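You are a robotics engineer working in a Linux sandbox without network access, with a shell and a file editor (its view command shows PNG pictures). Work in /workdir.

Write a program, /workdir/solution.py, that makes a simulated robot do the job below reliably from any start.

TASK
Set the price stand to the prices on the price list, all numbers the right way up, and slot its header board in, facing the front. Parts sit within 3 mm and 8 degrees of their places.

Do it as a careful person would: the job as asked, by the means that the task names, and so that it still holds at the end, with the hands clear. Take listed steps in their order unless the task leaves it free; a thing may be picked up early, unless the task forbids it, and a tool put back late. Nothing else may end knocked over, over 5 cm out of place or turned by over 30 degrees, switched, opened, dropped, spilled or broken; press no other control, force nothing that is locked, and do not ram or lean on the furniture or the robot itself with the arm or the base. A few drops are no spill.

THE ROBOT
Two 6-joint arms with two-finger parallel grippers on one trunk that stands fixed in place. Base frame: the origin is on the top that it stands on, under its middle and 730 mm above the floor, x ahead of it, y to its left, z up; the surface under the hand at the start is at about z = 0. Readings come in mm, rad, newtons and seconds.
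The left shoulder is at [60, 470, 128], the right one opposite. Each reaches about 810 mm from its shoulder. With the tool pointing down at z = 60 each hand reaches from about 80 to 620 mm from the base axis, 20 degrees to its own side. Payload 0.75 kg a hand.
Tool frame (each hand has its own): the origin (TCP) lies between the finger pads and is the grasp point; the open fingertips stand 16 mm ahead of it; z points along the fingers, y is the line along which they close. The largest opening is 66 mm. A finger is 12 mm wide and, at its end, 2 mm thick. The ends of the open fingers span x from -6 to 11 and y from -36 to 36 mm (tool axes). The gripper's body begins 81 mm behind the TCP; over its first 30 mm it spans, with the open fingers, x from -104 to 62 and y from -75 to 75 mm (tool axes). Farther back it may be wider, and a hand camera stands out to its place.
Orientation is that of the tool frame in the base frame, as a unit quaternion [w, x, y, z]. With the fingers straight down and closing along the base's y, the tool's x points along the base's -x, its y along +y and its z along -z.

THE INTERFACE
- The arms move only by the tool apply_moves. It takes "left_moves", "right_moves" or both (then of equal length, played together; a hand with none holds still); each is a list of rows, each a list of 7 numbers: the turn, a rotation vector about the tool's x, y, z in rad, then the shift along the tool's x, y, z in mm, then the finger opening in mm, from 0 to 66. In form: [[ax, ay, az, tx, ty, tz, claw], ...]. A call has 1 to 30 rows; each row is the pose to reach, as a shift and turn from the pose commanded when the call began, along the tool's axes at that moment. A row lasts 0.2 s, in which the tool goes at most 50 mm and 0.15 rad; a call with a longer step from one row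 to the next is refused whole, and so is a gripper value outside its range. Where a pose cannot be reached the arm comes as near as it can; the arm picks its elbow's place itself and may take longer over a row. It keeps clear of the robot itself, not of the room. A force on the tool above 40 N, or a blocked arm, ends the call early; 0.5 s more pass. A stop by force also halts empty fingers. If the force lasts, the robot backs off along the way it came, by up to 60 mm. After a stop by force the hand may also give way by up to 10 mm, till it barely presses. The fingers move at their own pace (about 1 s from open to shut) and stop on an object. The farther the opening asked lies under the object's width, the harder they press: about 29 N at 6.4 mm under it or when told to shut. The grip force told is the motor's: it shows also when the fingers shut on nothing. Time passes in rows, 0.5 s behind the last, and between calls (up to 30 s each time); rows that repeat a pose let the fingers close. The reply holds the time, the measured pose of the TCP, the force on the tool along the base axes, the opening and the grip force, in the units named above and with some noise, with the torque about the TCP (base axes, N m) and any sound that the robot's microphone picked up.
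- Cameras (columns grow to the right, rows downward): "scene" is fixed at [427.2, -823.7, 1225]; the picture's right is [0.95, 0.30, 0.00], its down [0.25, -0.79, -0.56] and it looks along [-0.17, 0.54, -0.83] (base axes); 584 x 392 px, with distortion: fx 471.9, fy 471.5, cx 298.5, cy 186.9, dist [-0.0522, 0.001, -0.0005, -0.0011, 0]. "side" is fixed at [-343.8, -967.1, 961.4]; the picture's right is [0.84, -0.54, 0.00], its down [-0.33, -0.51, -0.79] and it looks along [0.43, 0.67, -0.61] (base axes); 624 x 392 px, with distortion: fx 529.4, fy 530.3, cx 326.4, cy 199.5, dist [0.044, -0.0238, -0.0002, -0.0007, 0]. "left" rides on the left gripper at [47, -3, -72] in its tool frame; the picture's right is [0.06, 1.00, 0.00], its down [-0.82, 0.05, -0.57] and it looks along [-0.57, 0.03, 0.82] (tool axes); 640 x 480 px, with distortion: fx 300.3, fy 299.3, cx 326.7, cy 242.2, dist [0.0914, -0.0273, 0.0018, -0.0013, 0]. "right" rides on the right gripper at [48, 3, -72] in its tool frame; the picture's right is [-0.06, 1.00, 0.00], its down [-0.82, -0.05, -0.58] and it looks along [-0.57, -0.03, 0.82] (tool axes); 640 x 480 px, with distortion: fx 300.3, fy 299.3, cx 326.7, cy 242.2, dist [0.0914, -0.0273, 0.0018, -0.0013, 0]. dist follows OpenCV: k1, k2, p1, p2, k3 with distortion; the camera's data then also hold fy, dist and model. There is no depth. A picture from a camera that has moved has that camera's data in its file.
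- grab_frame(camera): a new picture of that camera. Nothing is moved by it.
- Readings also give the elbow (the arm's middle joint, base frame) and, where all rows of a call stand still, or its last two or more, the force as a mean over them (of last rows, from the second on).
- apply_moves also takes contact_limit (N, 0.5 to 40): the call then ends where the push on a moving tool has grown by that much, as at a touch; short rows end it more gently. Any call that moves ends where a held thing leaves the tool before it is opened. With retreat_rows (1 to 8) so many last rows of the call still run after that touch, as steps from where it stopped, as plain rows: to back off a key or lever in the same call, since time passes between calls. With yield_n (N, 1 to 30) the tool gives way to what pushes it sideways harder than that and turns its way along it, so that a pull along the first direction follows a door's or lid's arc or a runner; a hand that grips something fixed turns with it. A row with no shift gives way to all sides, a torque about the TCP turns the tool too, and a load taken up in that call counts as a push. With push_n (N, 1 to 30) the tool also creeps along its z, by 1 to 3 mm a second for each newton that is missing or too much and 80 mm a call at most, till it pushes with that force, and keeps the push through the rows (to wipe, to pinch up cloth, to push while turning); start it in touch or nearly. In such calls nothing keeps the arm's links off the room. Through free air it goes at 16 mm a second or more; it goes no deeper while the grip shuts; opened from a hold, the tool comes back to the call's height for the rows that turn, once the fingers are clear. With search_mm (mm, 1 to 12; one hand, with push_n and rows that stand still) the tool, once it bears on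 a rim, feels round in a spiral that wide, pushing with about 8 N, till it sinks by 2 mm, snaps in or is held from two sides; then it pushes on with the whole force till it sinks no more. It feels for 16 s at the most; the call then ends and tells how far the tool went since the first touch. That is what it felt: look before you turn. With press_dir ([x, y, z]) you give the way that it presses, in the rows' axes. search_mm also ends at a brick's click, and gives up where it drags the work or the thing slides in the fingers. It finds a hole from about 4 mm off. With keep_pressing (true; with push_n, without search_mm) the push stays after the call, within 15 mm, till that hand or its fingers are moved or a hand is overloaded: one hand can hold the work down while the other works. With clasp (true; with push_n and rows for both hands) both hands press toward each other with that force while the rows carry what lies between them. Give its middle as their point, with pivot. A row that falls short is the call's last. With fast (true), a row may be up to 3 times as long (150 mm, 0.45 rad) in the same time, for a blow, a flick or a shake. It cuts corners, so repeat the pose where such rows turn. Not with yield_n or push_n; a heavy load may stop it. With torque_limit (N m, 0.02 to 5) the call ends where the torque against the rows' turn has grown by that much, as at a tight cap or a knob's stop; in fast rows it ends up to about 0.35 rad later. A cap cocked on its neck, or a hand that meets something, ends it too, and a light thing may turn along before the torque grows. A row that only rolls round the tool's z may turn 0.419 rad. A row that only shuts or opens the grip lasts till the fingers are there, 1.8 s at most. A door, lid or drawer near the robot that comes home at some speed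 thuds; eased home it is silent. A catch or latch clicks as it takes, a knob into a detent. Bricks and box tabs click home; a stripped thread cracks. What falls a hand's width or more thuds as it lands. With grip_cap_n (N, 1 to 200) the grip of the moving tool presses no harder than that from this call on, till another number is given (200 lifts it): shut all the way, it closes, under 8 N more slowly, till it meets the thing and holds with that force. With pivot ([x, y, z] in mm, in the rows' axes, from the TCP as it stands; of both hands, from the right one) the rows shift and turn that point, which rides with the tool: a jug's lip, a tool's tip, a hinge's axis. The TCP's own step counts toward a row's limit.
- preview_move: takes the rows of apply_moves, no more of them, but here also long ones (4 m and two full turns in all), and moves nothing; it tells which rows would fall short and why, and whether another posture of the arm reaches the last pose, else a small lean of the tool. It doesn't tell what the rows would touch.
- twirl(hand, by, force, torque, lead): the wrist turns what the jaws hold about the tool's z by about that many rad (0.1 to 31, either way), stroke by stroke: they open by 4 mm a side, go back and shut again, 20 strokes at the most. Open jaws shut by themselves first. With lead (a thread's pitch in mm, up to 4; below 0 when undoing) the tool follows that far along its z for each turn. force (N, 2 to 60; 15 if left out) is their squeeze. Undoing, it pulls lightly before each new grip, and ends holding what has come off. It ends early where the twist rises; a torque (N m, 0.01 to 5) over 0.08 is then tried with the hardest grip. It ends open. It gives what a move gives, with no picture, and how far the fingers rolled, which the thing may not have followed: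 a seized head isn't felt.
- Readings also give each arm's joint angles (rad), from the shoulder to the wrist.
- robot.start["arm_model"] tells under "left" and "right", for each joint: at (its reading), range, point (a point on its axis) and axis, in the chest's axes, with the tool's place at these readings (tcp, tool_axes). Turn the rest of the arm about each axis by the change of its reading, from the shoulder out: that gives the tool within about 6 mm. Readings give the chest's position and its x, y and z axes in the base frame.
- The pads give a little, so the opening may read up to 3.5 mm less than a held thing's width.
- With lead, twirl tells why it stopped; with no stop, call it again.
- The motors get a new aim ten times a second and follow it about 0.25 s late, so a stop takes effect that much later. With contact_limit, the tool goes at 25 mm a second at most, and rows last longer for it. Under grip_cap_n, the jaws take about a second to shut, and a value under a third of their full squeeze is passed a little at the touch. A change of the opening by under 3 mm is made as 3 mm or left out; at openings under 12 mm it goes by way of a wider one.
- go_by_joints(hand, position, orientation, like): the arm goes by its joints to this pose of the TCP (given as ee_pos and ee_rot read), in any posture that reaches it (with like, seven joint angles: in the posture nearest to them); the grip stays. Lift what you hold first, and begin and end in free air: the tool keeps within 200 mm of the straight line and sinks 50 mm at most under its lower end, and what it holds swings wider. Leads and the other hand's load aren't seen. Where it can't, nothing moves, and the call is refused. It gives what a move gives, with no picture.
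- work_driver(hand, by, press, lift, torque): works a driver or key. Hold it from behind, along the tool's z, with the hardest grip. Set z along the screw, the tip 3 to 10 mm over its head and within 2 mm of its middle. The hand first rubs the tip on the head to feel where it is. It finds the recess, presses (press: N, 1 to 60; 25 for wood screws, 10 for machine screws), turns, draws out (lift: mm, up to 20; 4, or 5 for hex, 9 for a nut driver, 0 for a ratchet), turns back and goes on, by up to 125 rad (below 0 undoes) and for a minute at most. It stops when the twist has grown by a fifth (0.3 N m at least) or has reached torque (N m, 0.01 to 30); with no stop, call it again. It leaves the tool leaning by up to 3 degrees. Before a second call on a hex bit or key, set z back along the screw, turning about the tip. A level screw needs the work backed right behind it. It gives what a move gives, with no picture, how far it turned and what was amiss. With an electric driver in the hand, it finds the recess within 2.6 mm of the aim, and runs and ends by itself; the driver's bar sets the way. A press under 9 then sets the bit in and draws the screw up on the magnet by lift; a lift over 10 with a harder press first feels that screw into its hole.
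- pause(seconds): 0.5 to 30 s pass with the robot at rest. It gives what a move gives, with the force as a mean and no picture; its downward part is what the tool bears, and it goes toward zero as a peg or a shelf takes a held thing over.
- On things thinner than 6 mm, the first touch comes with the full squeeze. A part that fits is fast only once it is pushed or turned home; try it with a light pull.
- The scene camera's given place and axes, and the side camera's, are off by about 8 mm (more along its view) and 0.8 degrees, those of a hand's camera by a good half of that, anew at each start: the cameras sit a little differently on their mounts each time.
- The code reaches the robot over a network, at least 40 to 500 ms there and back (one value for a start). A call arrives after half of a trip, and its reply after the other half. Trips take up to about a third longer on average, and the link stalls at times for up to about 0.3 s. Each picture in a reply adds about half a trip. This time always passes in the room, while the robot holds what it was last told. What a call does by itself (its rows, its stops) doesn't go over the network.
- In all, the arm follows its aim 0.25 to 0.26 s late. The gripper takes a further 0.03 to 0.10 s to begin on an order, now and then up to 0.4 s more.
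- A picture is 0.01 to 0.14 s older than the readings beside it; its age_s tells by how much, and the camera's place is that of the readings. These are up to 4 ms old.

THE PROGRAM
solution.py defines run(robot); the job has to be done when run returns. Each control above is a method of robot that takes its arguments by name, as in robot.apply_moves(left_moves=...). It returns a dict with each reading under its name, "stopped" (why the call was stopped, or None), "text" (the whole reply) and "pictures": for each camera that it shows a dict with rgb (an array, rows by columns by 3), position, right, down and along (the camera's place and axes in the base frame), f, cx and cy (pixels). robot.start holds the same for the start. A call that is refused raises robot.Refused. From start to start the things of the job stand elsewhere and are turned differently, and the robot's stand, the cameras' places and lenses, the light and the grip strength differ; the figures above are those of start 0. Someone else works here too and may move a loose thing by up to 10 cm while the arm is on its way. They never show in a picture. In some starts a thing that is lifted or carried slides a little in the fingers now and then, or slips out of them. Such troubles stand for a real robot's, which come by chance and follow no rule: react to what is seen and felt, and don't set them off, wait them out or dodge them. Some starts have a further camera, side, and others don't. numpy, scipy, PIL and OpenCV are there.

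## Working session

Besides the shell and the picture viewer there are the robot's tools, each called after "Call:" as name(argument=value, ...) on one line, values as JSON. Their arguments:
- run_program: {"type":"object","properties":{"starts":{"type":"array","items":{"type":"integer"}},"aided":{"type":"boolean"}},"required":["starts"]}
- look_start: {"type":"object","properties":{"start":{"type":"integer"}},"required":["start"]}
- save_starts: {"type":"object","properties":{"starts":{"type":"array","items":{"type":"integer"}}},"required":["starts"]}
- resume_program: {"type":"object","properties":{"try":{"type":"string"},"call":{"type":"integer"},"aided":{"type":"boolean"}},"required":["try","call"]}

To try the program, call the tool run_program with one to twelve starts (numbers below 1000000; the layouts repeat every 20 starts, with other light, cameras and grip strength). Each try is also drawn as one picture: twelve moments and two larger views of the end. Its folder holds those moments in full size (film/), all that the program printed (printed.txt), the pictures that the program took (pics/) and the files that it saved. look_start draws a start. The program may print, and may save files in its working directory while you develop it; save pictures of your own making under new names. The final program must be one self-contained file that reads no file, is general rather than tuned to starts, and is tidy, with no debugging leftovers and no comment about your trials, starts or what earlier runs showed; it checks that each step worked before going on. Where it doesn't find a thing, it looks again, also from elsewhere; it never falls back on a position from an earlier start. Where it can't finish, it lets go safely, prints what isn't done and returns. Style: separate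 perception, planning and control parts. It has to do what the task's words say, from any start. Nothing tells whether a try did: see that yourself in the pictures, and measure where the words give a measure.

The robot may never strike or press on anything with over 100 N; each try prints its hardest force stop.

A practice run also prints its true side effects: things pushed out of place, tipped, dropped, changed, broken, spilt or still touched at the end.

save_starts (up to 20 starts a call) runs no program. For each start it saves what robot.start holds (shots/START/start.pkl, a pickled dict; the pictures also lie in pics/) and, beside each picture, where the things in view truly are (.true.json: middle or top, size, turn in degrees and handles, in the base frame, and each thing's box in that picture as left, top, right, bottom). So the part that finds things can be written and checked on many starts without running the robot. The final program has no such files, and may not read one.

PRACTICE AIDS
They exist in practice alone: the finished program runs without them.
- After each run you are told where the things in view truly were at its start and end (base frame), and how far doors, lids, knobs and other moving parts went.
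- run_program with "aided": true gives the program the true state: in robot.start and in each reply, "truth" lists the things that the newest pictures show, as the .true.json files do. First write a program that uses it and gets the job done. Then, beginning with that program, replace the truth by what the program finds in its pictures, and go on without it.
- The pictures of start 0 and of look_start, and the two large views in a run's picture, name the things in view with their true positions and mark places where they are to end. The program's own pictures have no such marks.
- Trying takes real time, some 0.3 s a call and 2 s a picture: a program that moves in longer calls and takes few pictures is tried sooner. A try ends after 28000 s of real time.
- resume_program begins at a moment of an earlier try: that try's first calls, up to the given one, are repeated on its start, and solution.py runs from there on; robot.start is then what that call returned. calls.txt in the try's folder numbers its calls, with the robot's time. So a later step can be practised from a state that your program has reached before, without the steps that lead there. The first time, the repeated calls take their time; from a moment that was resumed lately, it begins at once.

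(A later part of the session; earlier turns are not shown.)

```bash
cd /workdir && ls && wc -l parts/*.py && cat build.sh && cat parts/50_planning.py
```

```text
build.sh
dev
parts
pics
runs
shots
solution.py
start0
v
    18 parts/00_head.py
   237 parts/10_geometry.py
   301 parts/20_pictures.py
    41 parts/25_hand.py
    97 parts/30_stand.py
    34 parts/35_glyphs.py
   131 parts/36_blocks.py
   155 parts/37_list.py
   143 parts/38_strays.py
    38 parts/39_table.py
   187 parts/40_world.py
   215 parts/45_scene.py
   253 parts/50_planning.py
    58 parts/55_handover.py
   197 parts/60_control.py
   143 parts/65_worker.py
    39 parts/68_setter.py
   210 parts/70_job.py
   235 parts/75_board.py
    24 parts/90_run.py
  2756 total
#!/bin/bash
# build.sh [final]
cd /workdir
python3 - "$@" <<'P'
import glob,sys
s='\n\n'.join(open(f).read().rstrip('\n')+'\n' for f in sorted(glob.glob('parts/*.py')))
if 'final' not in sys.argv: s+=open('dev/debug.py').read()
for a in sys.argv[1:]:
    if a.endswith('.py'): s+=open(a).read()
open('solution.py','w').write(s); compile(s,'s','exec'); print(len(s.split('\n')),'lines')
P
# ======================================================================
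# Planning: room for the hand, grips and paths
# ======================================================================

def finger_solid(side):
    return Solid(*([(x, side * y, z) for x, y in ((x0, y0), (x1, y0), (x1, y1), (x0, y1))]
                   for x0, x1, y0, y1, z in ((-2.6, 7.4, 0, 2.2, TIP_REACH), (-31, 33, 6, 37, -66))))


FINGERS = {side: finger_solid(side) for side in (-1, 1)}
HAND_BODY = [Solid.box((-28, -80, -115), (28, 80, -68)), Solid.box((25, -15, -102), (64, 15, -72)),
             Solid(*([(x, y, z) for x, z in ((-30, -95), (-97, -92), (-124, -135), (-85, -160), (-30, -160))]
                     for y in (-30, 30))),
             Solid.box((-42, -42, -240), (42, 42, -112))]
FOREARM = Solid.box((-30, -42, -36), (330, 42, 36))
BODY_MARGIN = 7.0
OPEN = 66.0
ROBOT_BODY = [(solid, np.eye(4)) for solid in (Solid.octagon(48, 95), Solid.box((-80, -30, 95), (28, 30, 500)))]
ROBOT_BODY += [(Solid.octagon(*size), shift(60, y, 0)) for size in ((108, 78), (69, 170)) for y in (-470, 470)]


def hand_solids(tool, opening):
    """The hand's parts as (solid, pose, the extra room it wants)."""
    return ([(FINGERS[side], tool @ shift(0, side * opening / 2, 0), 0.0) for side in FINGERS]
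            + [(solid, tool, BODY_MARGIN) for solid in HAND_BODY])


def forearm_solid(model, tool):
    _, points, axes = model.kinematics.chain(model.angles(tool))
    return FOREARM, pose(np.column_stack([axes[3], axes[2], np.cross(axes[3], axes[2])]), points[2]), BODY_MARGIN


class Room:
    """The obstacles above the table."""

    AMPLE = 25.0

    def __init__(self, solids, body=ROBOT_BODY):
        self.solids = [*solids, *body]
        self.middles = np.array([carry(place, solid.middle) for solid, place in self.solids])
        self.radii = np.array([solid.radius for solid, _ in self.solids])
        self.inverses = [inverse(place) for _, place in self.solids]

    def clearance(self, parts, table=True):
        """The least distance of some parts (solid, pose, margin) from the obstacles and the table."""
        least = self.AMPLE
        for part, place, margin in parts:
            if table:
                least = min(least, carry(place, part.corners)[:, 2].min() - margin)
            to_part = inverse(place)
            for k in np.flatnonzero(part.distance(carry(to_part, self.middles)) - self.radii - margin < least):
                solid, where = self.solids[k]
                relative = self.inverses[k] @ place
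                if (carry(relative, part.corners) @ solid.normals.T - solid.offsets).min(0).max() - margin < least:
                    least = min(least, solid.distance(carry(relative, part.wire)).min() - margin,
                                part.distance(carry(to_part @ where, solid.wire)).min() - margin)
        return least


def strain(model, tool, least_slack=16):
    """A cost that rises as the arm nears the ends of its range; infinite beyond them."""
    kinematics, angles = model.kinematics, model.angles(tool)
    slack = kinematics.slack(angles)
    play = min((angles - kinematics.limits[:, 0]).min(), (kinematics.limits[:, 1] - angles).min(), angles[4] - 0.25)
    if slack < least_slack or play < least_slack / 200:
        return math.inf
    return max(0, 1 - slack / 60) ** 2 + max(0, 1 - play / 0.35) ** 2


def downward(yaw, lean=0.0):
    """The tool pointing down with its camera on the side opposite to `yaw`; a lean
    turns the fingers toward the camera's side."""
    return pose(turn((0, 0, yaw)) @ turn((0, math.pi + lean, 0)))


def lean_of(tool):
    return math.pi - tilt_of(tool)


def way_up(tool):
    """The steepest direction in the plane between the fingers."""
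    return unit(UP - tool[2, 1] * tool[:3, 1])


def above(tool, height):
    return shift(*height * way_up(tool)) @ tool


@dataclass(eq=False)
class Hold:
    """A way to hold a thing: the tool's pose in its frame, its width there, and how much worse than the best it is."""
    tool: np.ndarray
    width: float
    cost: float


@dataclass(eq=False)
class Grip:
    """A hold that an arm can take, or let go of, at some place."""
    model: ArmModel
    hold: Hold
    opening: float
    cost: float


BLOCK_HOLDS = [Hold(shift(0, 0, 14 + 4 * math.cos(lean)) @ downward(quarter * math.pi / 2, lean)
                    @ shift(-PAD_MIDDLE, 0, -11 - shallow), 2 * BLOCK.HALF, 0.6 * (quarter % 2) + shallow / 4)
               for quarter, lean, shallow in grid(range(4), np.arange(-180, 180, 7.5) * DEG, (0, 6))
               if not shallow or abs(lean) > 40 * DEG]
BLOCK_HOLDS += [Hold(pose(turn((math.pi / 2, 0, 0)), (0, 5, 16)) @ downward(flip, lean) @ shift(-PAD_MIDDLE, 0, -13),
                     BLOCK.BACK, 2.0) for flip, lean in grid((0, math.pi), np.arange(-180, 180, 15) * DEG)]
TAKING, LEAVING = (20, 13, 7), (12, 7)


def grips(models, room, place, holds, gaps, strict=True):
    """All grips that are in reach and have room at a thing's place, the best first, with the fingers
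    open by the widest of the gaps that fits. Plans are made with strict margins, so that they
    still hold after a closer look."""
    found, (most_lean, slack, least_room) = [], (54, 16, 1.0) if strict else (68, 6, -1.5)
    for hold in holds:
        tool = place @ hold.tool
        if lean_of(tool) > most_lean * DEG or abs(tool[2, 1]) > math.sin((most_lean - 18) * DEG):
            continue
        strains = [strain(model, tool, slack) for model in models]
        strains = [cost + strain(model, above(tool, 50), slack / 2) if cost < math.inf else cost
                   for model, cost in zip(models, strains)]
        if min(strains) == math.inf:
            continue
        for gap in gaps:
            opening = min(hold.width + gap, OPEN)
            clearance = room.clearance(hand_solids(tool, opening))
            if clearance > (least_room if gap == gaps[-1] else 3.0):
                cost = hold.cost + (lean_of(tool) / 0.6) ** 2 + (gaps[0] - gap) / 20 + 0.5 / max(clearance, 1)
                found += [Grip(model, hold, opening, cost + extra) for model, extra in zip(models, strains)
                          if extra < math.inf and room.clearance([forearm_solid(model, tool)]) > 5 * least_room]
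                break
    return sorted(found, key=lambda grip: grip.cost)


@dataclass
class Transfer:
    """One carry. With `via`, it ends at that place on the table instead of the goal."""
    take: Grip
    leave: Grip
    cost: float
    via: np.ndarray = None


def direct_transfer(takes, leaves):
    matching = {(grip.model, grip.hold): grip for grip in leaves}
    return min((Transfer(take, leave, take.cost + leave.cost) for take in takes
                if (leave := matching.get((take.model, take.hold)))), key=lambda plan: plan.cost, default=None)


def free_spots(room, bare):
    """Those bare spots of the table that have room for a block, and the cost of using each."""
    space = Solid.box((-16, -16, 0), (16, 16, 30))
    clearances = [room.clearance([(space, shift(x, y), 0.0)], table=False) for x, y in bare]
    return [(x, y, (room.AMPLE - clearance) / 20) for (x, y), clearance in zip(bare, clearances) if clearance > 12]


def upright_grips(models):
    """The grips with which a block can be stood upright where nothing is in the way."""
    return [Grip(model, hold, OPEN, hold.cost + (lean_of(hold.tool) / 0.6) ** 2)
            for model in models for hold in BLOCK_HOLDS if lean_of(hold.tool) < 50 * DEG]


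def relayed_transfer(room, spots, place, takes, leaves, rests=(np.eye(4),)):
    """The best carry to one of the spots, where the block is left in one of the `rests`, so that
    it can be taken from there with one of the holds in `leaves`."""
    options = [(cost + math.dist((x, y), place[:2, 3]) / 1000, flat_pose(x, y, yaw) @ rest)
               for x, y, cost in spots for yaw in np.arange(0, 360, 45) * DEG for rest in rests]
    if not (options and takes and leaves):
        return None
    spot_costs, vias = map(np.array, zip(*options))
    tables = [np.array([grip.cost + rough_cost(grip.model, vias @ grip.hold.tool) for grip in side])
              for side in (takes, leaves)]
    costs, best = spot_costs + tables[0].min(0) + tables[1].min(0), None
    for k in np.argsort(costs)[:100]:
        if costs[k] >= (best.cost - 0.5 if best else math.inf):
            break
        legs = []
        for side, table, gaps in zip((takes, leaves), tables, (LEAVING, TAKING)):
            likely = [side[index] for index in np.argsort(table[:, k])[:8]]
            legs.append(direct_transfer(likely, grips(list({grip.model for grip in likely}), room, vias[k],
                                                      {grip.hold for grip in likely}, gaps)))
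        if all(legs):
            cost = legs[0].cost + legs[1].cost + spot_costs[k]
            if best is None or cost < best.cost:
                best = Transfer(legs[0].take, legs[0].leave, cost, vias[k])
    return best


def rough_cost(model, tools):
    """The cost of lean and stretch for many tool poses at once."""
    kinematics = model.kinematics
    wrists = tools[:, :3, 3] - tools[:, :3, :3] @ kinematics.hand
    slack = kinematics.upper + kinematics.fore - norm(wrists - kinematics.shoulder, axis=1)
    lean = np.arccos(np.clip(-tools[:, 2, 2], -1, 1))
    return np.where((slack > 25) & (lean < 54 * DEG), (lean / 0.6) ** 2 + 2 * np.maximum(0, 1 - slack / 65) ** 2, math.inf)


def sweep(model, start, end):
    """Tool poses from start to end: the TCP goes straight, and the wrist turns as its joints allow."""
    first, last = model.angles(start), model.angles(end)
    count = 1 + int(max(math.dist(start[:3, 3], end[:3, 3]) / 20, np.abs(last - first).max() / 0.12))
    tools = []
    for part in np.arange(1, count + 1) / count:
        turned = model.tool(first + part * (last - first))
        tools.append(pose(turned[:3, :3], (1 - part) * start[:3, 3] + part * end[:3, 3]))
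    return tools


def within_reach(model, tool):
    """The pose, drawn toward the shoulder if the arm would have to be fully stretched."""
    inward = unit((model.kinematics.shoulder - tool[:3, 3]) * (1, 1, 0))
    for _ in range(40):
        if model.kinematics.slack(model.angles(tool)) >= 7:
            break
        tool = shift(*(4 * inward)) @ tool
    return tool


def plan_path(model, room, start, end, parts_at):
    """The lowest clear path up, across and down; `parts_at` gives the moving solids at a tool pose."""
    needed = np.clip(min(room.clearance(parts_at(tool)) for tool in (raised(start, 80), end)) - 3, 3, 14)
    lowest = min(start[2, 3], end[2, 3])
    turning_place = (290, math.copysign(190, model.kinematics.shoulder[1]))
    options = [(lowest + rise, False) for rise in (0, 15, 30, 45, 60, 80, 110)] + [(max(lowest, z), True) for z in (150, 220)]
    for height, detour in options:
        stops = [within_reach(model, raised(tool, max(0, height - tool[2, 3]))) for tool in (start, end)]
        if detour:
            stops[1:1] = [pose(tool[:3, :3], (*turning_place, height)) for tool in (start, end)]
        across = [tool for one, other in zip(stops, stops[1:]) for tool in sweep(model, one, other)]
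        if all(room.clearance(parts_at(tool)) >= needed and strain(model, tool, 2) < math.inf for tool in across):
            return sweep(model, start, stops[0]) + across + sweep(model, stops[-1], end)
    return None


def viewpoint(model, room, now, target, sight, distance, spot=(0, -0.42, 1)):
    """A tool pose from which the camera has `target` near the line of sight `spot`, looking
    as nearly along `sight` as the arm allows; None if there is none."""
    ray = model.mount[:3, :3] @ unit(np.array(spot, float))
    options = []
    for yaw, lean, side in grid(np.arange(0, 360, 30), (-50, -35, -20, -5, 10, 25), (-25, 0, 25)) * DEG:
        turned = downward(yaw, lean) @ pose(turn((side, 0, 0)))
        tool = shift(*target) @ turned @ shift(*-(model.mount[:3, 3] + distance * ray))
        off = math.acos(np.clip(turned[:3, :3] @ ray @ sight, -1, 1))
        options.append(((off / 0.4) ** 2 + lean_of(tool) ** 2 + 0.3 * apart(tool, now)[1], tool))
    for cost, tool in sorted(options, key=lambda option: option[0]):
        if cost < 8 and strain(model, tool) < 0.6 and room.clearance(hand_solids(tool, OPEN)) > 20:
            return tool
    return None
```

```bash
cd /workdir && cat parts/60_control.py parts/65_worker.py
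```

```text
# ======================================================================
# Control: one arm with its gripper and camera
# ======================================================================

class Setback(Exception):
    """A step didn't work, so it is time to look and plan again."""


class Dropped(Exception):
    """The load has left the fingers on its way to the pose `place`."""

    def __init__(self, place):
        super().__init__("a thing slipped out of the fingers")
        self.place = place


class Stuck(Exception):
    """The job can't go on."""


@dataclass
class Load:
    """What a hand holds: a block's digit or the board, its pose in the tool frame and its width."""
    kind: object
    in_hand: np.ndarray
    width: float

    @property
    def hold(self):
        return Hold(inverse(self.in_hand), self.width + PAD_GIVE, 0.0)

    @property
    def pad(self):
        """Where the fingers pinch it, in its own frame."""
        return inverse(self.in_hand) @ shift(PAD_MIDDLE, 0, 12)

    @property
    def bare_foot(self):
        """How far it stands out below the fingertips."""
        return carry(inverse(self.in_hand), FINGERS[1].corners)[:, 2].min()

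    def slides(self, degrees, distance):
        """Ways in which it may have slid between the fingers, in its own frame, the simplest first."""
        return [self.pad @ twist(np.array([0, angle * DEG, 0, x, 0, z])) @ inverse(self.pad) for angle, x, z in
                sorted(grid((0, -degrees, degrees), (0, -distance, distance), (0, distance)), key=np.count_nonzero)]

    def solids(self, tool):
        return [(solid, tool @ self.in_hand) for solid in (BOARD.solids if self.kind is BOARD else [BLOCK.solid])]


class Hand:
    """Brings the true tool to wanted poses. The soft joints trail their command by their
    sag and by a band of friction, so each is led by that much in the way it has to go."""

    SAG = np.array([0, 21 / 550, 10 / 290, 0, 0, 0]) / 1000
    DRAG = np.array([0, 14 / 550, 0, 0, 0, 0]) / 1000
    FRICTION = np.array([4.5, 0.5, 7, 2.5, 2.5, 5]) / 1000

    def __init__(self, robot, side):
        self.robot, self.side = robot, side
        self.kinematics = Kinematics(robot.start["arm_model"][side], robot.start["chest position"][2])
        self._read(robot.start)
        self.told_mount = inverse(self.reading) @ View(robot.start["pictures"][side]).told
        self.model = ArmModel(self.kinematics, self.told_mount)
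        self.white = np.ones(3, np.float32)
        self.slip = np.eye(4)
        self.ways, self.bias = np.zeros(6), np.zeros(6)
        self.opening, self.load = OPEN, None
        self.aim = self.kinematics.tool(self.angles + self._bands(self.angles)[0])
        self.aim_is_known = False

    @property
    def tool(self):
        return self.model.tool(self.angles) @ self.slip

    def solids(self, tool, opening=0.0):
        """Forearm, hand and load with the tool at some pose."""
        held = [(*part, 0.0) for part in self.load.solids(tool)] if self.load else []
        return hand_solids(tool, max(self.width, opening)) + [forearm_solid(self.model, tool)] + held

    def _read(self, reply):
        self.joints = [float(angle) for angle in reply[f"{self.side}_joint angles"]]
        by_joints = self.kinematics.tool(self.kinematics.from_readings(self.joints))
        self.reading = pose(by_joints[:3, :3], reply[f"{self.side}_ee_pos"])
        self.angles = self.kinematics.solve(self.reading)
        self.width = reply[f"{self.side}_gripper_width"]
        return reply

    def _bands(self, angles):
        """The middle and the half width of the band in which each joint trails its command."""
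        _, points, axes = self.kinematics.chain(angles)
        levers = (np.cross(points[4] - points, UP) * axes).sum(1)
        return levers * self.SAG, self.FRICTION + np.abs(levers) * self.DRAG

    def restate_aim(self):
        """Rows count from the commanded pose, so that is set outright when it is in doubt."""
        x, y, z, w = Rotation.from_matrix(self.aim[:3, :3]).as_quat().tolist()
        with suppress(self.robot.Refused):
            self.robot.go_by_joints(hand=self.side, position=self.aim[:3, 3].tolist(), orientation=[w, x, y, z],
                                    like=self.joints)
            self.aim_is_known = True
        self._read(self.robot.pause(seconds=0.5))

    def _play(self, aims, **limits):
        """Commands a row of poses; False if the robot stopped or fell short."""
        steps, stopped = [], False
        for one, other in zip([self.aim] + aims, aims):
            distance, angle = apart(one, other)
            count = 1 + int(max(distance / 45, angle / 0.145))
            steps += [between(one, other, (k + 1) / count) for k in range(count)]
        while steps and not stopped:
            part, steps = steps[:30], steps[30:]
            rows = [[*untwist(inverse(self.aim) @ aim).tolist(), float(self.opening)] for aim in part]
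            reply = self._read(self.robot.apply_moves(**{f"{self.side}_moves": rows}, **limits))
            stopped = reply["stopped"] or "out of reach" in reply["text"]
            self.aim = self.reading if stopped else part[-1]
        if stopped:
            self.aim_is_known = False
            self._read(self.robot.pause(seconds=1.0))
        if self.load and self.width < 0.5 * self.load.width:
            place, self.load = self.tool @ self.load.in_hand, None
            raise Dropped(place)
        return not stopped

    def _learn(self, before):
        """Corrects the bands by how far the joints trail after a move from the angles `before`."""
        sag, band = self._bands(self.angles)
        lag, moved = self.kinematics.solve(self.aim) - self.angles - sag, self.angles - before
        self.bias += 0.55 * (np.abs(moved) > 0.005) * (lag - np.sign(moved) * band - self.bias)
        self.bias = np.clip(self.bias, lag - band, lag + band)
        self.ways = (lag - self.bias) / band

    def follow(self, tools, **limits):
        """Moves the true tool through some poses and eases it to rest at the last."""
        path = [self.angles] + [self.model.angles(tool @ inverse(self.slip)) for tool in tools]
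        path[-1:] = [path[-1] + part * (path[-2] - path[-1]) for part in (0.4, 0.12, 0, 0)]
        aims, turned_at, ways = [], self.angles, self.ways
        for angles in path[1:]:
            moving = (np.abs(angles - turned_at) > 0.002) | ((angles - turned_at) * ways > 0)
            ways = np.where(moving, np.sign(angles - turned_at), ways)
            turned_at = np.where(moving, angles, turned_at)
            sag, band = self._bands(angles)
            aims.append(self.kinematics.tool(angles + sag + ways * band))
        arrived, self.bias = self._play(aims, **limits), np.zeros(6)
        self._learn(path[-min(len(path), 7)])
        return arrived

    def steer(self, tool, **limits):
        """A short shift down and sideways, exact at the fingertips or the load's foot. It keeps the
        commanded turn, since small changes of that come out unevenly, and seeks the shift that
        drags the joints into place."""
        point = self.load.in_hand[:3, 3] if self.load else (PAD_MIDDLE, 0, TIP_REACH)
        start, aims, aim, angles = carry(self.tool, point), [], self.aim, self.angles
        way = np.minimum(carry(tool, point) - start, (math.inf, math.inf, 0))
        sag, band = self._bands(angles)
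        for part in (0.3, 0.65, 0.9, 1):
            for _ in range(9):
                free = self.kinematics.solve(aim) - sag - self.bias
                dragged = np.clip(angles, free - band, free + band)
                aim = shift(*0.6 * (start + part * way - carry(self.model.tool(dragged) @ self.slip, point))) @ aim
            aims.append(aim)
            angles = dragged
        before, arrived = self.angles, self._play(aims + [aim], **limits)
        self._learn(before)
        return arrived

    def home_in(self, tool, height):
        """Comes down to some height right above a pose."""
        self.follow([above(tool, height + rest) for rest in (20, 15, 10)])
        self.steer(above(tool, height))

    def press_to(self, tool, **limits):
        """Goes down to a pose, a second time if it falls short."""
        if self.steer(tool, **limits) and self.tool[2, 3] > tool[2, 3] + 1.5:
            self.steer(tool, **limits)

    def feel_down(self, tool, radii):
        """Goes down to a pose. A load that bears on a rim above it is slid round in circles until it sinks."""
        bias = self.bias
        for radius, angle in [(0, 0), *grid(radii, np.arange(0, 360, 60) * DEG)]:
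            self.bias = bias.copy()
            if not self.steer(shift(radius * math.cos(angle), radius * math.sin(angle)) @ tool):
                break
            if self.tool[2, 3] < tool[2, 3] + 3:
                return True
        return False

    def rise(self, height):
        return self.follow([above(self.tool, part) for part in np.linspace(3, height, 1 + int(height / 9))])

    def set_fingers(self, opening):
        self.opening, self.load = opening, None
        self._play([self.aim] * 4)

    def photograph(self):
        view = View(self.robot.grab_frame(camera=self.side)["pictures"][self.side])
        return view, Shot(self.model, self.kinematics.solve(view.told @ inverse(self.told_mount)))
# ======================================================================
# Control: both arms, going places and looking
# ======================================================================

class Worker:
    """Both hands, moved one at a time, and what they have seen."""

    LOOKOUTS = grid((120, 290, 450), (-380, -190, 0, 190, 380), [15])

    def __init__(self, robot):
        self.hands = [Hand(robot, "right"), Hand(robot, "left")]
        self.models = [hand.model for hand in self.hands]
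        self.scene = Scene(self.models)
        self.parked = set()

    def hand_of(self, grip):
        return self.hands[self.models.index(grip.model)]

    def other(self, hand):
        return self.hands[1 - self.hands.index(hand)]

    def room_for(self, hand):
        other = self.other(hand)
        return Room(self.scene.obstacles() + [part[:2] for part in other.solids(other.tool)])

    @staticmethod
    def outward(hand):
        return math.copysign(1, hand.kinematics.shoulder[1])

    def travel(self, hand, tool, opening=0.0):
        """Goes to a pose in free air along a clear path."""
        if not hand.aim_is_known:
            hand.rise(25)
            hand.restate_aim()
        opening = 0.0 if hand.load else opening
        path = plan_path(hand.model, self.room_for(hand), hand.tool, tool, lambda at: hand.solids(at, opening))
        if path is None:
            raise Setback("there is no clear way")
        self.parked.discard(hand)
        hand.opening, hand.slip = opening or hand.opening, np.eye(4)
        if not hand.follow(path):
            raise Setback("the arm was stopped")

    def park(self, hand):
        side = self.outward(hand)
        if hand not in self.parked:
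            self.travel(hand, shift(285, 400 * side, 210) @ downward(-side * math.pi / 2))
            self.parked.add(hand)

    def go(self, hand, tool, opening=0.0):
        self.park(self.other(hand))
        self.travel(hand, tool, opening)

    def study(self, hand, view, shot):
        other = self.other(hand)
        view.white = hand.white
        view.robot = [part[:2] for part in other.solids(other.tool)] + (hand.load.solids(shot.tool) if hand.load else [])
        cover_fingers(view, hand.model.mount, hand.width, 4)
        seen = self.scene.take_in(view, shot)
        hand.slip = twist(shot.slip)
        return seen

    def look(self, hand):
        return self.study(hand, *hand.photograph())

    def face(self, hand, *wanted):
        """Brings a free hand's camera to a viewpoint while the other hand stays where it is."""
        tool = viewpoint(hand.model, self.room_for(hand), hand.tool, *wanted)
        if tool is None:
            raise Setback("there is no such viewpoint")
        self.travel(hand, tool, OPEN)

    def look_at(self, target, sight=-UP, distance=250, spot=(0, -0.42, 1)):
        """Takes a picture of a point with the nearer hand that can."""
        room = Room(self.scene.obstacles())
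        for hand in sorted(self.hands, key=lambda hand: math.dist(hand.kinematics.shoulder, target)
                           + 80 * (hand in self.parked)):
            tool = viewpoint(hand.model, room, hand.tool, target, sight, distance, spot)
            if tool is not None:
                with suppress(Setback):
                    self.go(hand, tool, OPEN)
                    self.look(hand)
                    return True
        return False

    def search(self, near, found, most=None, sight=-UP):
        """Looks at a point, then at the whole table bit by bit and again from closer, until `found()` holds."""
        targets = [near] + sorted(self.LOOKOUTS, key=lambda lookout: math.dist(lookout, near))
        looks = [(target, sight, distance) for distance in (250, 180) for target in targets]
        return any(self.look_at(*look) and found() for look in looks[:most])

    def examine(self, examined):
        """Looks from three sides at each new suspect in the latest picture, and maps those that are blocks."""
        for point in self.scene.suspects():
            if all(math.dist(point, other) > 20 for other in examined):
                examined.append(point)
                count = sum(self.look_at(point, turn((0, 0, angle * DEG)) @ (0.55, 0, -0.83), 170) for angle in (0, 120, 240))
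                self.scene.map_stray(point, max(count, 2))

    def locate(self, shape, near):
        """Finds a large thing that isn't where it was expected."""
        scene = self.scene
        if not self.search(near, lambda: scene.as_last_seen(scene.fixtures.get(shape)) is not None or scene.find(shape, 1),
                           sight=-shape.FACE):
            raise Stuck(f"the {shape.NAME} isn't to be seen")

    def survey(self):
        """Each hand photographs its half of the table and finds its own fingers in the pictures."""
        for hand in self.hands:
            hand.restate_aim()
        for hand in self.hands:
            side, sights = self.outward(hand), []
            tools = [shift(285, y * side, z) @ downward(-side * math.pi / 2)
                     for y, z in ((400, 210), (290, 210), (180, 210), (80, 230))]
            tools += [shift(270, y * side, 240) @ downward(-0.15 * side, -0.2) for y in (60, 270)]
            for tool in tools:
                with suppress(Setback):
                    self.go(hand, tool, OPEN)
                    sights.append(hand.photograph())
            views = [view for view, _ in sights]
            fingers = views and locate_fingers(views, hand.told_mount, hand.width)
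            if not fingers:
                raise Stuck(f"the {hand.side} camera doesn't show its fingers")
            hand.model.mount = inverse(fingers.seen_as)
            for view in views:
                cover_fingers(view, hand.model.mount, hand.width, 4)
            hand.white = colour_cast(views)
            for sight in sights:
                self.study(hand, *sight)
        for shape in (STAND, LIST, BOARD):
            if not self.scene.find(shape):
                self.locate(shape, self.LOOKOUTS.mean(0))

    def read_prices(self):
        scene = self.scene
        sheet = scene.list_place @ LIST.SHEET
        targets = [(carry(sheet, (x, 140, 0)), -sheet[:3, 2], 330, (0, 0.15, 1)) for x in (-30, -100, 70)]
        targets += [(carry(scene.stand, (-71, y, 30)), -UP, 220) for y in (-40, 10)]
        while not (prices := scene.prices()):
            if not targets:
                raise Stuck("the prices can't be read")
            self.look_at(*targets.pop(0))
        return prices
```

```bash
cd /workdir && cat parts/68_setter.py parts/70_job.py parts/90_run.py
```

```text
# ======================================================================
# The job: what blocks and board have in common
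# ======================================================================

class Setter:
    """Chooses grips, lowers loads into their places and lets go of them."""

    HOLDS, LEAVING_GAPS = (), ()

    def __init__(self, worker):
        self.worker, self.scene = worker, worker.scene
        self.tried = []

    def room(self, *but):
        return Room(self.scene.obstacles(but))

    def grips(self, room, place, gaps, strict=True):
        """The grips at a place; those that have been tried there before cost more."""
        found = grips(self.worker.models, room, place, self.HOLDS, gaps, strict)
        for grip in found:
            grip.cost += sum(model is grip.model and close(tool, place @ grip.hold.tool, 12, 12) for model, tool in self.tried)
        return sorted(found, key=lambda grip: grip.cost)

    def leaving(self, hand, place, room=None):
        """The grip with which the load, as it lies in the hand, could be left at a place."""
        options = grips([hand.model], room or self.room(), place, [hand.load.hold], self.LEAVING_GAPS, strict=False)
        return options[0] if options else None

    @staticmethod
    def sink(hand, mouth, depth):
        """Lowers the load from just above a hole's mouth to its floor; False if it stays on the rim."""
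        tool = mouth @ hand.load.hold.tool
        return (hand.feel_down(raised(tool, -6), (2.5, 4))
                and hand.feel_down(raised(hand.tool, tool[2, 3] - depth - 1 - hand.tool[2, 3]), [2.5]))

    @staticmethod
    def let_go(hand, opening):
        hand.set_fingers(opening)
        hand.rise(45)
# ======================================================================
# The job: setting the numbers
# ======================================================================

class BlockSetter(Setter):
    """Brings the number blocks into their holes. A step is (block, hole, Transfer)."""

    HOLDS, LEAVING_GAPS = BLOCK_HOLDS, LEAVING

    def __init__(self, worker):
        super().__init__(worker)
        self.prices = {}

    @property
    def open_holes(self):
        return [hole for hole in self.prices if hole not in self.scene.seated]

    def undone(self):
        return [f"the {self.prices[row, column]} in row {row + 1} from the front, place {column + 1} from the right"
                for row, column in self.open_holes] if self.prices else ["all prices"]

    def takes(self, thing):
        return self.grips(self.room(thing), thing.place, TAKING)

    def relay(self, thing, takes, leaves, **how):
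        room = self.room(thing)
        return relayed_transfer(room, free_spots(room, self.scene.table.bare_spots()), thing.place, takes, leaves, **how)

    def righting_step(self, things):
        """Stands one of some blocks upright on a free spot, or lays it where that can be done next."""
        leaves = upright_grips(self.worker.models)
        for thing in things:
            takes = self.takes(thing)
            if plan := self.relay(thing, takes, leaves) or self.relay(thing, takes, leaves, rests=BLOCK.lying):
                return thing, None, plan
        return None

    def setting_step(self):
        """Brings a block to its hole, or to a spot from which it can get there."""
        scene, worker, room = self.scene, self.worker, self.room()
        leaves = {hole: self.grips(room, scene.stand @ STAND.seat(hole), LEAVING) for hole in self.open_holes}
        options = []
        for thing in scene.blocks:
            holes = [hole for hole in leaves if self.prices[hole] == thing.kind and leaves[hole]]
            if holes and (takes := self.takes(thing)):
                options += [(thing, hole, takes, direct_transfer(takes, leaves[hole])) for hole in holes]
        direct = [(thing, hole, plan) for thing, hole, _, plan in options if plan and plan.cost < 2.6]
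        if direct:
            return min(direct, key=lambda option: option[2].take.cost - 0.8 * option[2].leave.cost
                       + (worker.hand_of(option[2].take) in worker.parked))
        for thing, hole, takes, plan in sorted(options, key=lambda option: option[2][0].cost):
            relay = self.relay(thing, takes, leaves[hole])
            if relay or plan:
                return thing, hole, plan if plan and not (relay and relay.cost < plan.cost) else relay
        return None

    def freeing_step(self):
        """Moves the nearest neighbour of a block that there is no room to grip; spare blocks stay."""
        scene, wanted = self.scene, {STRAY, *(self.prices[hole] for hole in self.open_holes)}
        for thing in (thing for thing in scene.blocks if thing.kind in wanted):
            places = {other: other.place for other in scene.blocks if other is not thing and other.kind in wanted}
            places.update({hole: scene.stand @ STAND.seat(hole) for hole in self.prices if hole in scene.seated})
            for other in sorted(places, key=lambda other: apart(places[other], thing.place)[0]):
                if close(places[other], thing.place, 65, 180) and self.grips(self.room(other), places[other], TAKING):
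                    return self.righting_step([scene.unseat(other) if other in scene.seated else other])
        return None

    def choose(self):
        strays = [thing for thing in self.scene.blocks if thing.kind is STRAY]
        if strays and (step := self.righting_step(strays) or self.freeing_step()):
            return step
        return self.setting_step() or self.freeing_step()

    def take(self, thing, grip):
        worker, hand = self.worker, self.worker.hand_of(grip)
        self.tried.append((grip.model, thing.place @ grip.hold.tool))
        worker.go(hand, above(thing.place @ grip.hold.tool, 44), grip.hold.width + TAKING[0])
        worker.look(hand)
        place = self.scene.block_as_last_seen(thing) if thing.present else None
        if place is None:
            thing.present = False
            raise Setback("the block has gone")
        options = grips([hand.model], self.room(thing), place, [grip.hold], TAKING, strict=False)
        if not options:
            raise Setback("there is no room for the fingers")
        tool, hand.opening, thing.present = place @ grip.hold.tool, options[0].opening, False
        hand.home_in(tool, 20)
        hand.press_to(tool, contact_limit=15)
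        if any(close(hand.tool, raised(tool, -depth), 3.5, 3) for depth in (0, 3)):
            hand.set_fingers(0)
        if not -4 < hand.width - grip.hold.width < 2:
            self.let_go(hand, options[0].opening)
            raise Setback("the block wasn't gripped")
        in_hand = inverse(hand.tool) @ place
        in_hand[1, 3] = inverse(grip.hold.tool)[1, 3]
        hand.load = Load(thing.kind, in_hand, hand.width)
        hand.rise(25)

    def measure_load(self, hand):
        """Looks at the held block and at what lies under it; False if its digit can't be made out."""
        self.worker.look(hand)
        view, load = self.scene.views(1)[0], hand.load
        fit = load.kind is not STRAY and BLOCK.track(view, load.kind, inverse(hand.model.mount) @ load.in_hand,
                                                     spread_about(load.pad, (2, 15, 2), (5, 0.7, 5)), load.slides(20, 5))
        if fit:
            load.in_hand = hand.model.mount @ fit.seen_as
        return bool(fit)

    def insert(self, hand, hole):
        worker, scene, load = self.worker, self.scene, hand.load
        self.tried.append((hand.model, scene.stand @ STAND.seat(hole) @ load.hold.tool))
        stand_is_fresh = False
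        for _ in range(4):
            worker.go(hand, raised(scene.stand @ STAND.mouth(*hole), 30) @ load.hold.tool)
            measured = self.measure_load(hand)
            stand = scene.stand_as_last_seen()
            if stand is None and not stand_is_fresh:
                worker.locate(STAND, scene.stand[:3, 3])
                stand_is_fresh = True
                continue
            mouth = (scene.stand if stand is None else stand) @ STAND.mouth(*hole)
            depth = np.clip(load.bare_foot, 5, STAND.HOLE_DEPTH)
            grip = self.leaving(hand, raised(scene.stand @ STAND.mouth(*hole), -depth))
            if grip is None or not measured:
                break
            if close(hand.tool @ load.in_hand, raised(mouth, 30), 12, 8):
                hand.home_in(mouth @ load.hold.tool, 4)
                if self.sink(hand, mouth, depth):
                    self.let_go(hand, grip.opening)
                    scene.seated[hole] = load.kind
                    worker.look(hand)
                    return
                hand.rise(25)
        raise Setback("the block didn't go in")

    def inspect(self, holes):
        """Makes sure of the digits in some holes; a hole counts as open again unless some picture shows it right."""
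        scene, confirmed = self.scene, set()
        for hole in holes:
            for sight in (None, (0, 0.35, -0.94), (0.4, 0.2, -0.89), (-0.4, 0.2, -0.89)):
                top = carry(scene.stand @ STAND.seat(hole), 2 * BLOCK.MIDDLE)
                if hole not in confirmed and (sight is None or self.worker.look_at(top, scene.stand[:3, :3] @ sight, 180)):
                    confirmed.update(other for other in holes if other not in confirmed and scene.block_in_hole(other))
        for hole in set(holes) - confirmed:
            del scene.seated[hole]

    def set_down(self, hand, place):
        self.worker.go(hand, above(place @ hand.load.hold.tool, 40))
        self.measure_load(hand)
        tool, grip = place @ hand.load.hold.tool, self.leaving(hand, place)
        if grip is None or self.room().clearance([(BLOCK.solid, place, 0.0)], table=False) < 4:
            raise Setback("there is no room for the block")
        hand.follow([above(tool, height) for height in (28, 16, 7)])
        hand.press_to(raised(tool, -0.5))
        self.let_go(hand, grip.opening)
        self.worker.look(hand)

    def put_aside(self, hand):
        """Leaves a held block on a free spot of the table near by, upright if that can be."""
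        room, now = self.room(), hand.tool @ hand.load.in_hand
        places = [(cost + math.dist((x, y), now[:2, 3]) / 200 + tilt_of(rest), flat_pose(x, y, yaw_of(now) + turned) @ rest)
                  for x, y, cost in free_spots(room, self.scene.table.bare_spots())
                  for turned in np.arange(0, 360, 60) * DEG for rest in (np.eye(4), *BLOCK.lying)]
        tools = np.array([place for _, place in places]).reshape(-1, 4, 4) @ hand.load.hold.tool
        costs = rough_cost(hand.model, tools) + [cost + apart(place, now)[1] / 2 for cost, place in places]
        possible = (places[k][1] for k in np.argsort(costs) if self.leaving(hand, places[k][1], room))
        for place in itertools.islice(possible, 6):
            with suppress(Setback):
                self.set_down(hand, place)
                return
        raise Stuck("there is nowhere to leave a block")

    def count(self):
        """How many blocks of use are accounted for."""
        return sum(thing.kind in (STRAY, *self.prices.values()) for thing in self.scene.blocks) + len(self.scene.seated)

    def search(self, near, found, most=None):
        """Looks for blocks, upright or fallen, until `found()` holds."""
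        examined = []
        return self.worker.search(near, lambda: found() or self.worker.examine(examined) or found(), most)

    def perform(self, thing, hole, plan):
        """Carries out a step, and looks for the block if it isn't accounted for afterwards."""
        hand, count = self.worker.hand_of(plan.take), self.count()
        with suppress(Dropped):
            with suppress(Setback):
                self.take(thing, plan.take)
                if plan.via is None:
                    self.insert(hand, hole)
                else:
                    self.set_down(hand, plan.via)
            if hand.load:
                self.put_aside(hand)
        near = hand.tool[:3, 3] * (1, 1, 0) + BLOCK.MIDDLE
        if hole in self.scene.seated:
            self.inspect([hole])
        if self.count() < count:
            self.search(near, lambda: self.count() >= count, 5)

    def run(self):
        for _ in range(5 * len(self.prices)):
            if not self.open_holes:
                self.inspect(list(self.prices))
            step = self.choose()
            if not (step or self.open_holes):
                return
            if not (step or self.search(self.scene.stand[:3, 3], self.choose)):
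                raise Stuck("a block is missing or out of reach")
            self.perform(*step or self.choose())
        raise Stuck("too many steps have failed")
# ======================================================================
# The job as a whole
# ======================================================================

def run(robot):
    worker = Worker(robot)
    blocks, board = BlockSetter(worker), BoardSetter(worker)
    troubles = (Setback, Dropped, Stuck, robot.Refused)
    try:
        worker.survey()
        blocks.prices = worker.read_prices()
        blocks.run()
        board.run()
        if board.lost_at is not None:
            blocks.run()
    except troubles as reason:
        for hand in worker.hands:
            with suppress(*troubles):
                if hand.load:
                    (board if hand.load.kind is BOARD else blocks).put_aside(hand)
        print(f"Stopped because {reason}. Not done: {', '.join(blocks.undone() + board.undone())}.")
    for hand in worker.hands:
        with suppress(*troubles):
            worker.park(hand)
```

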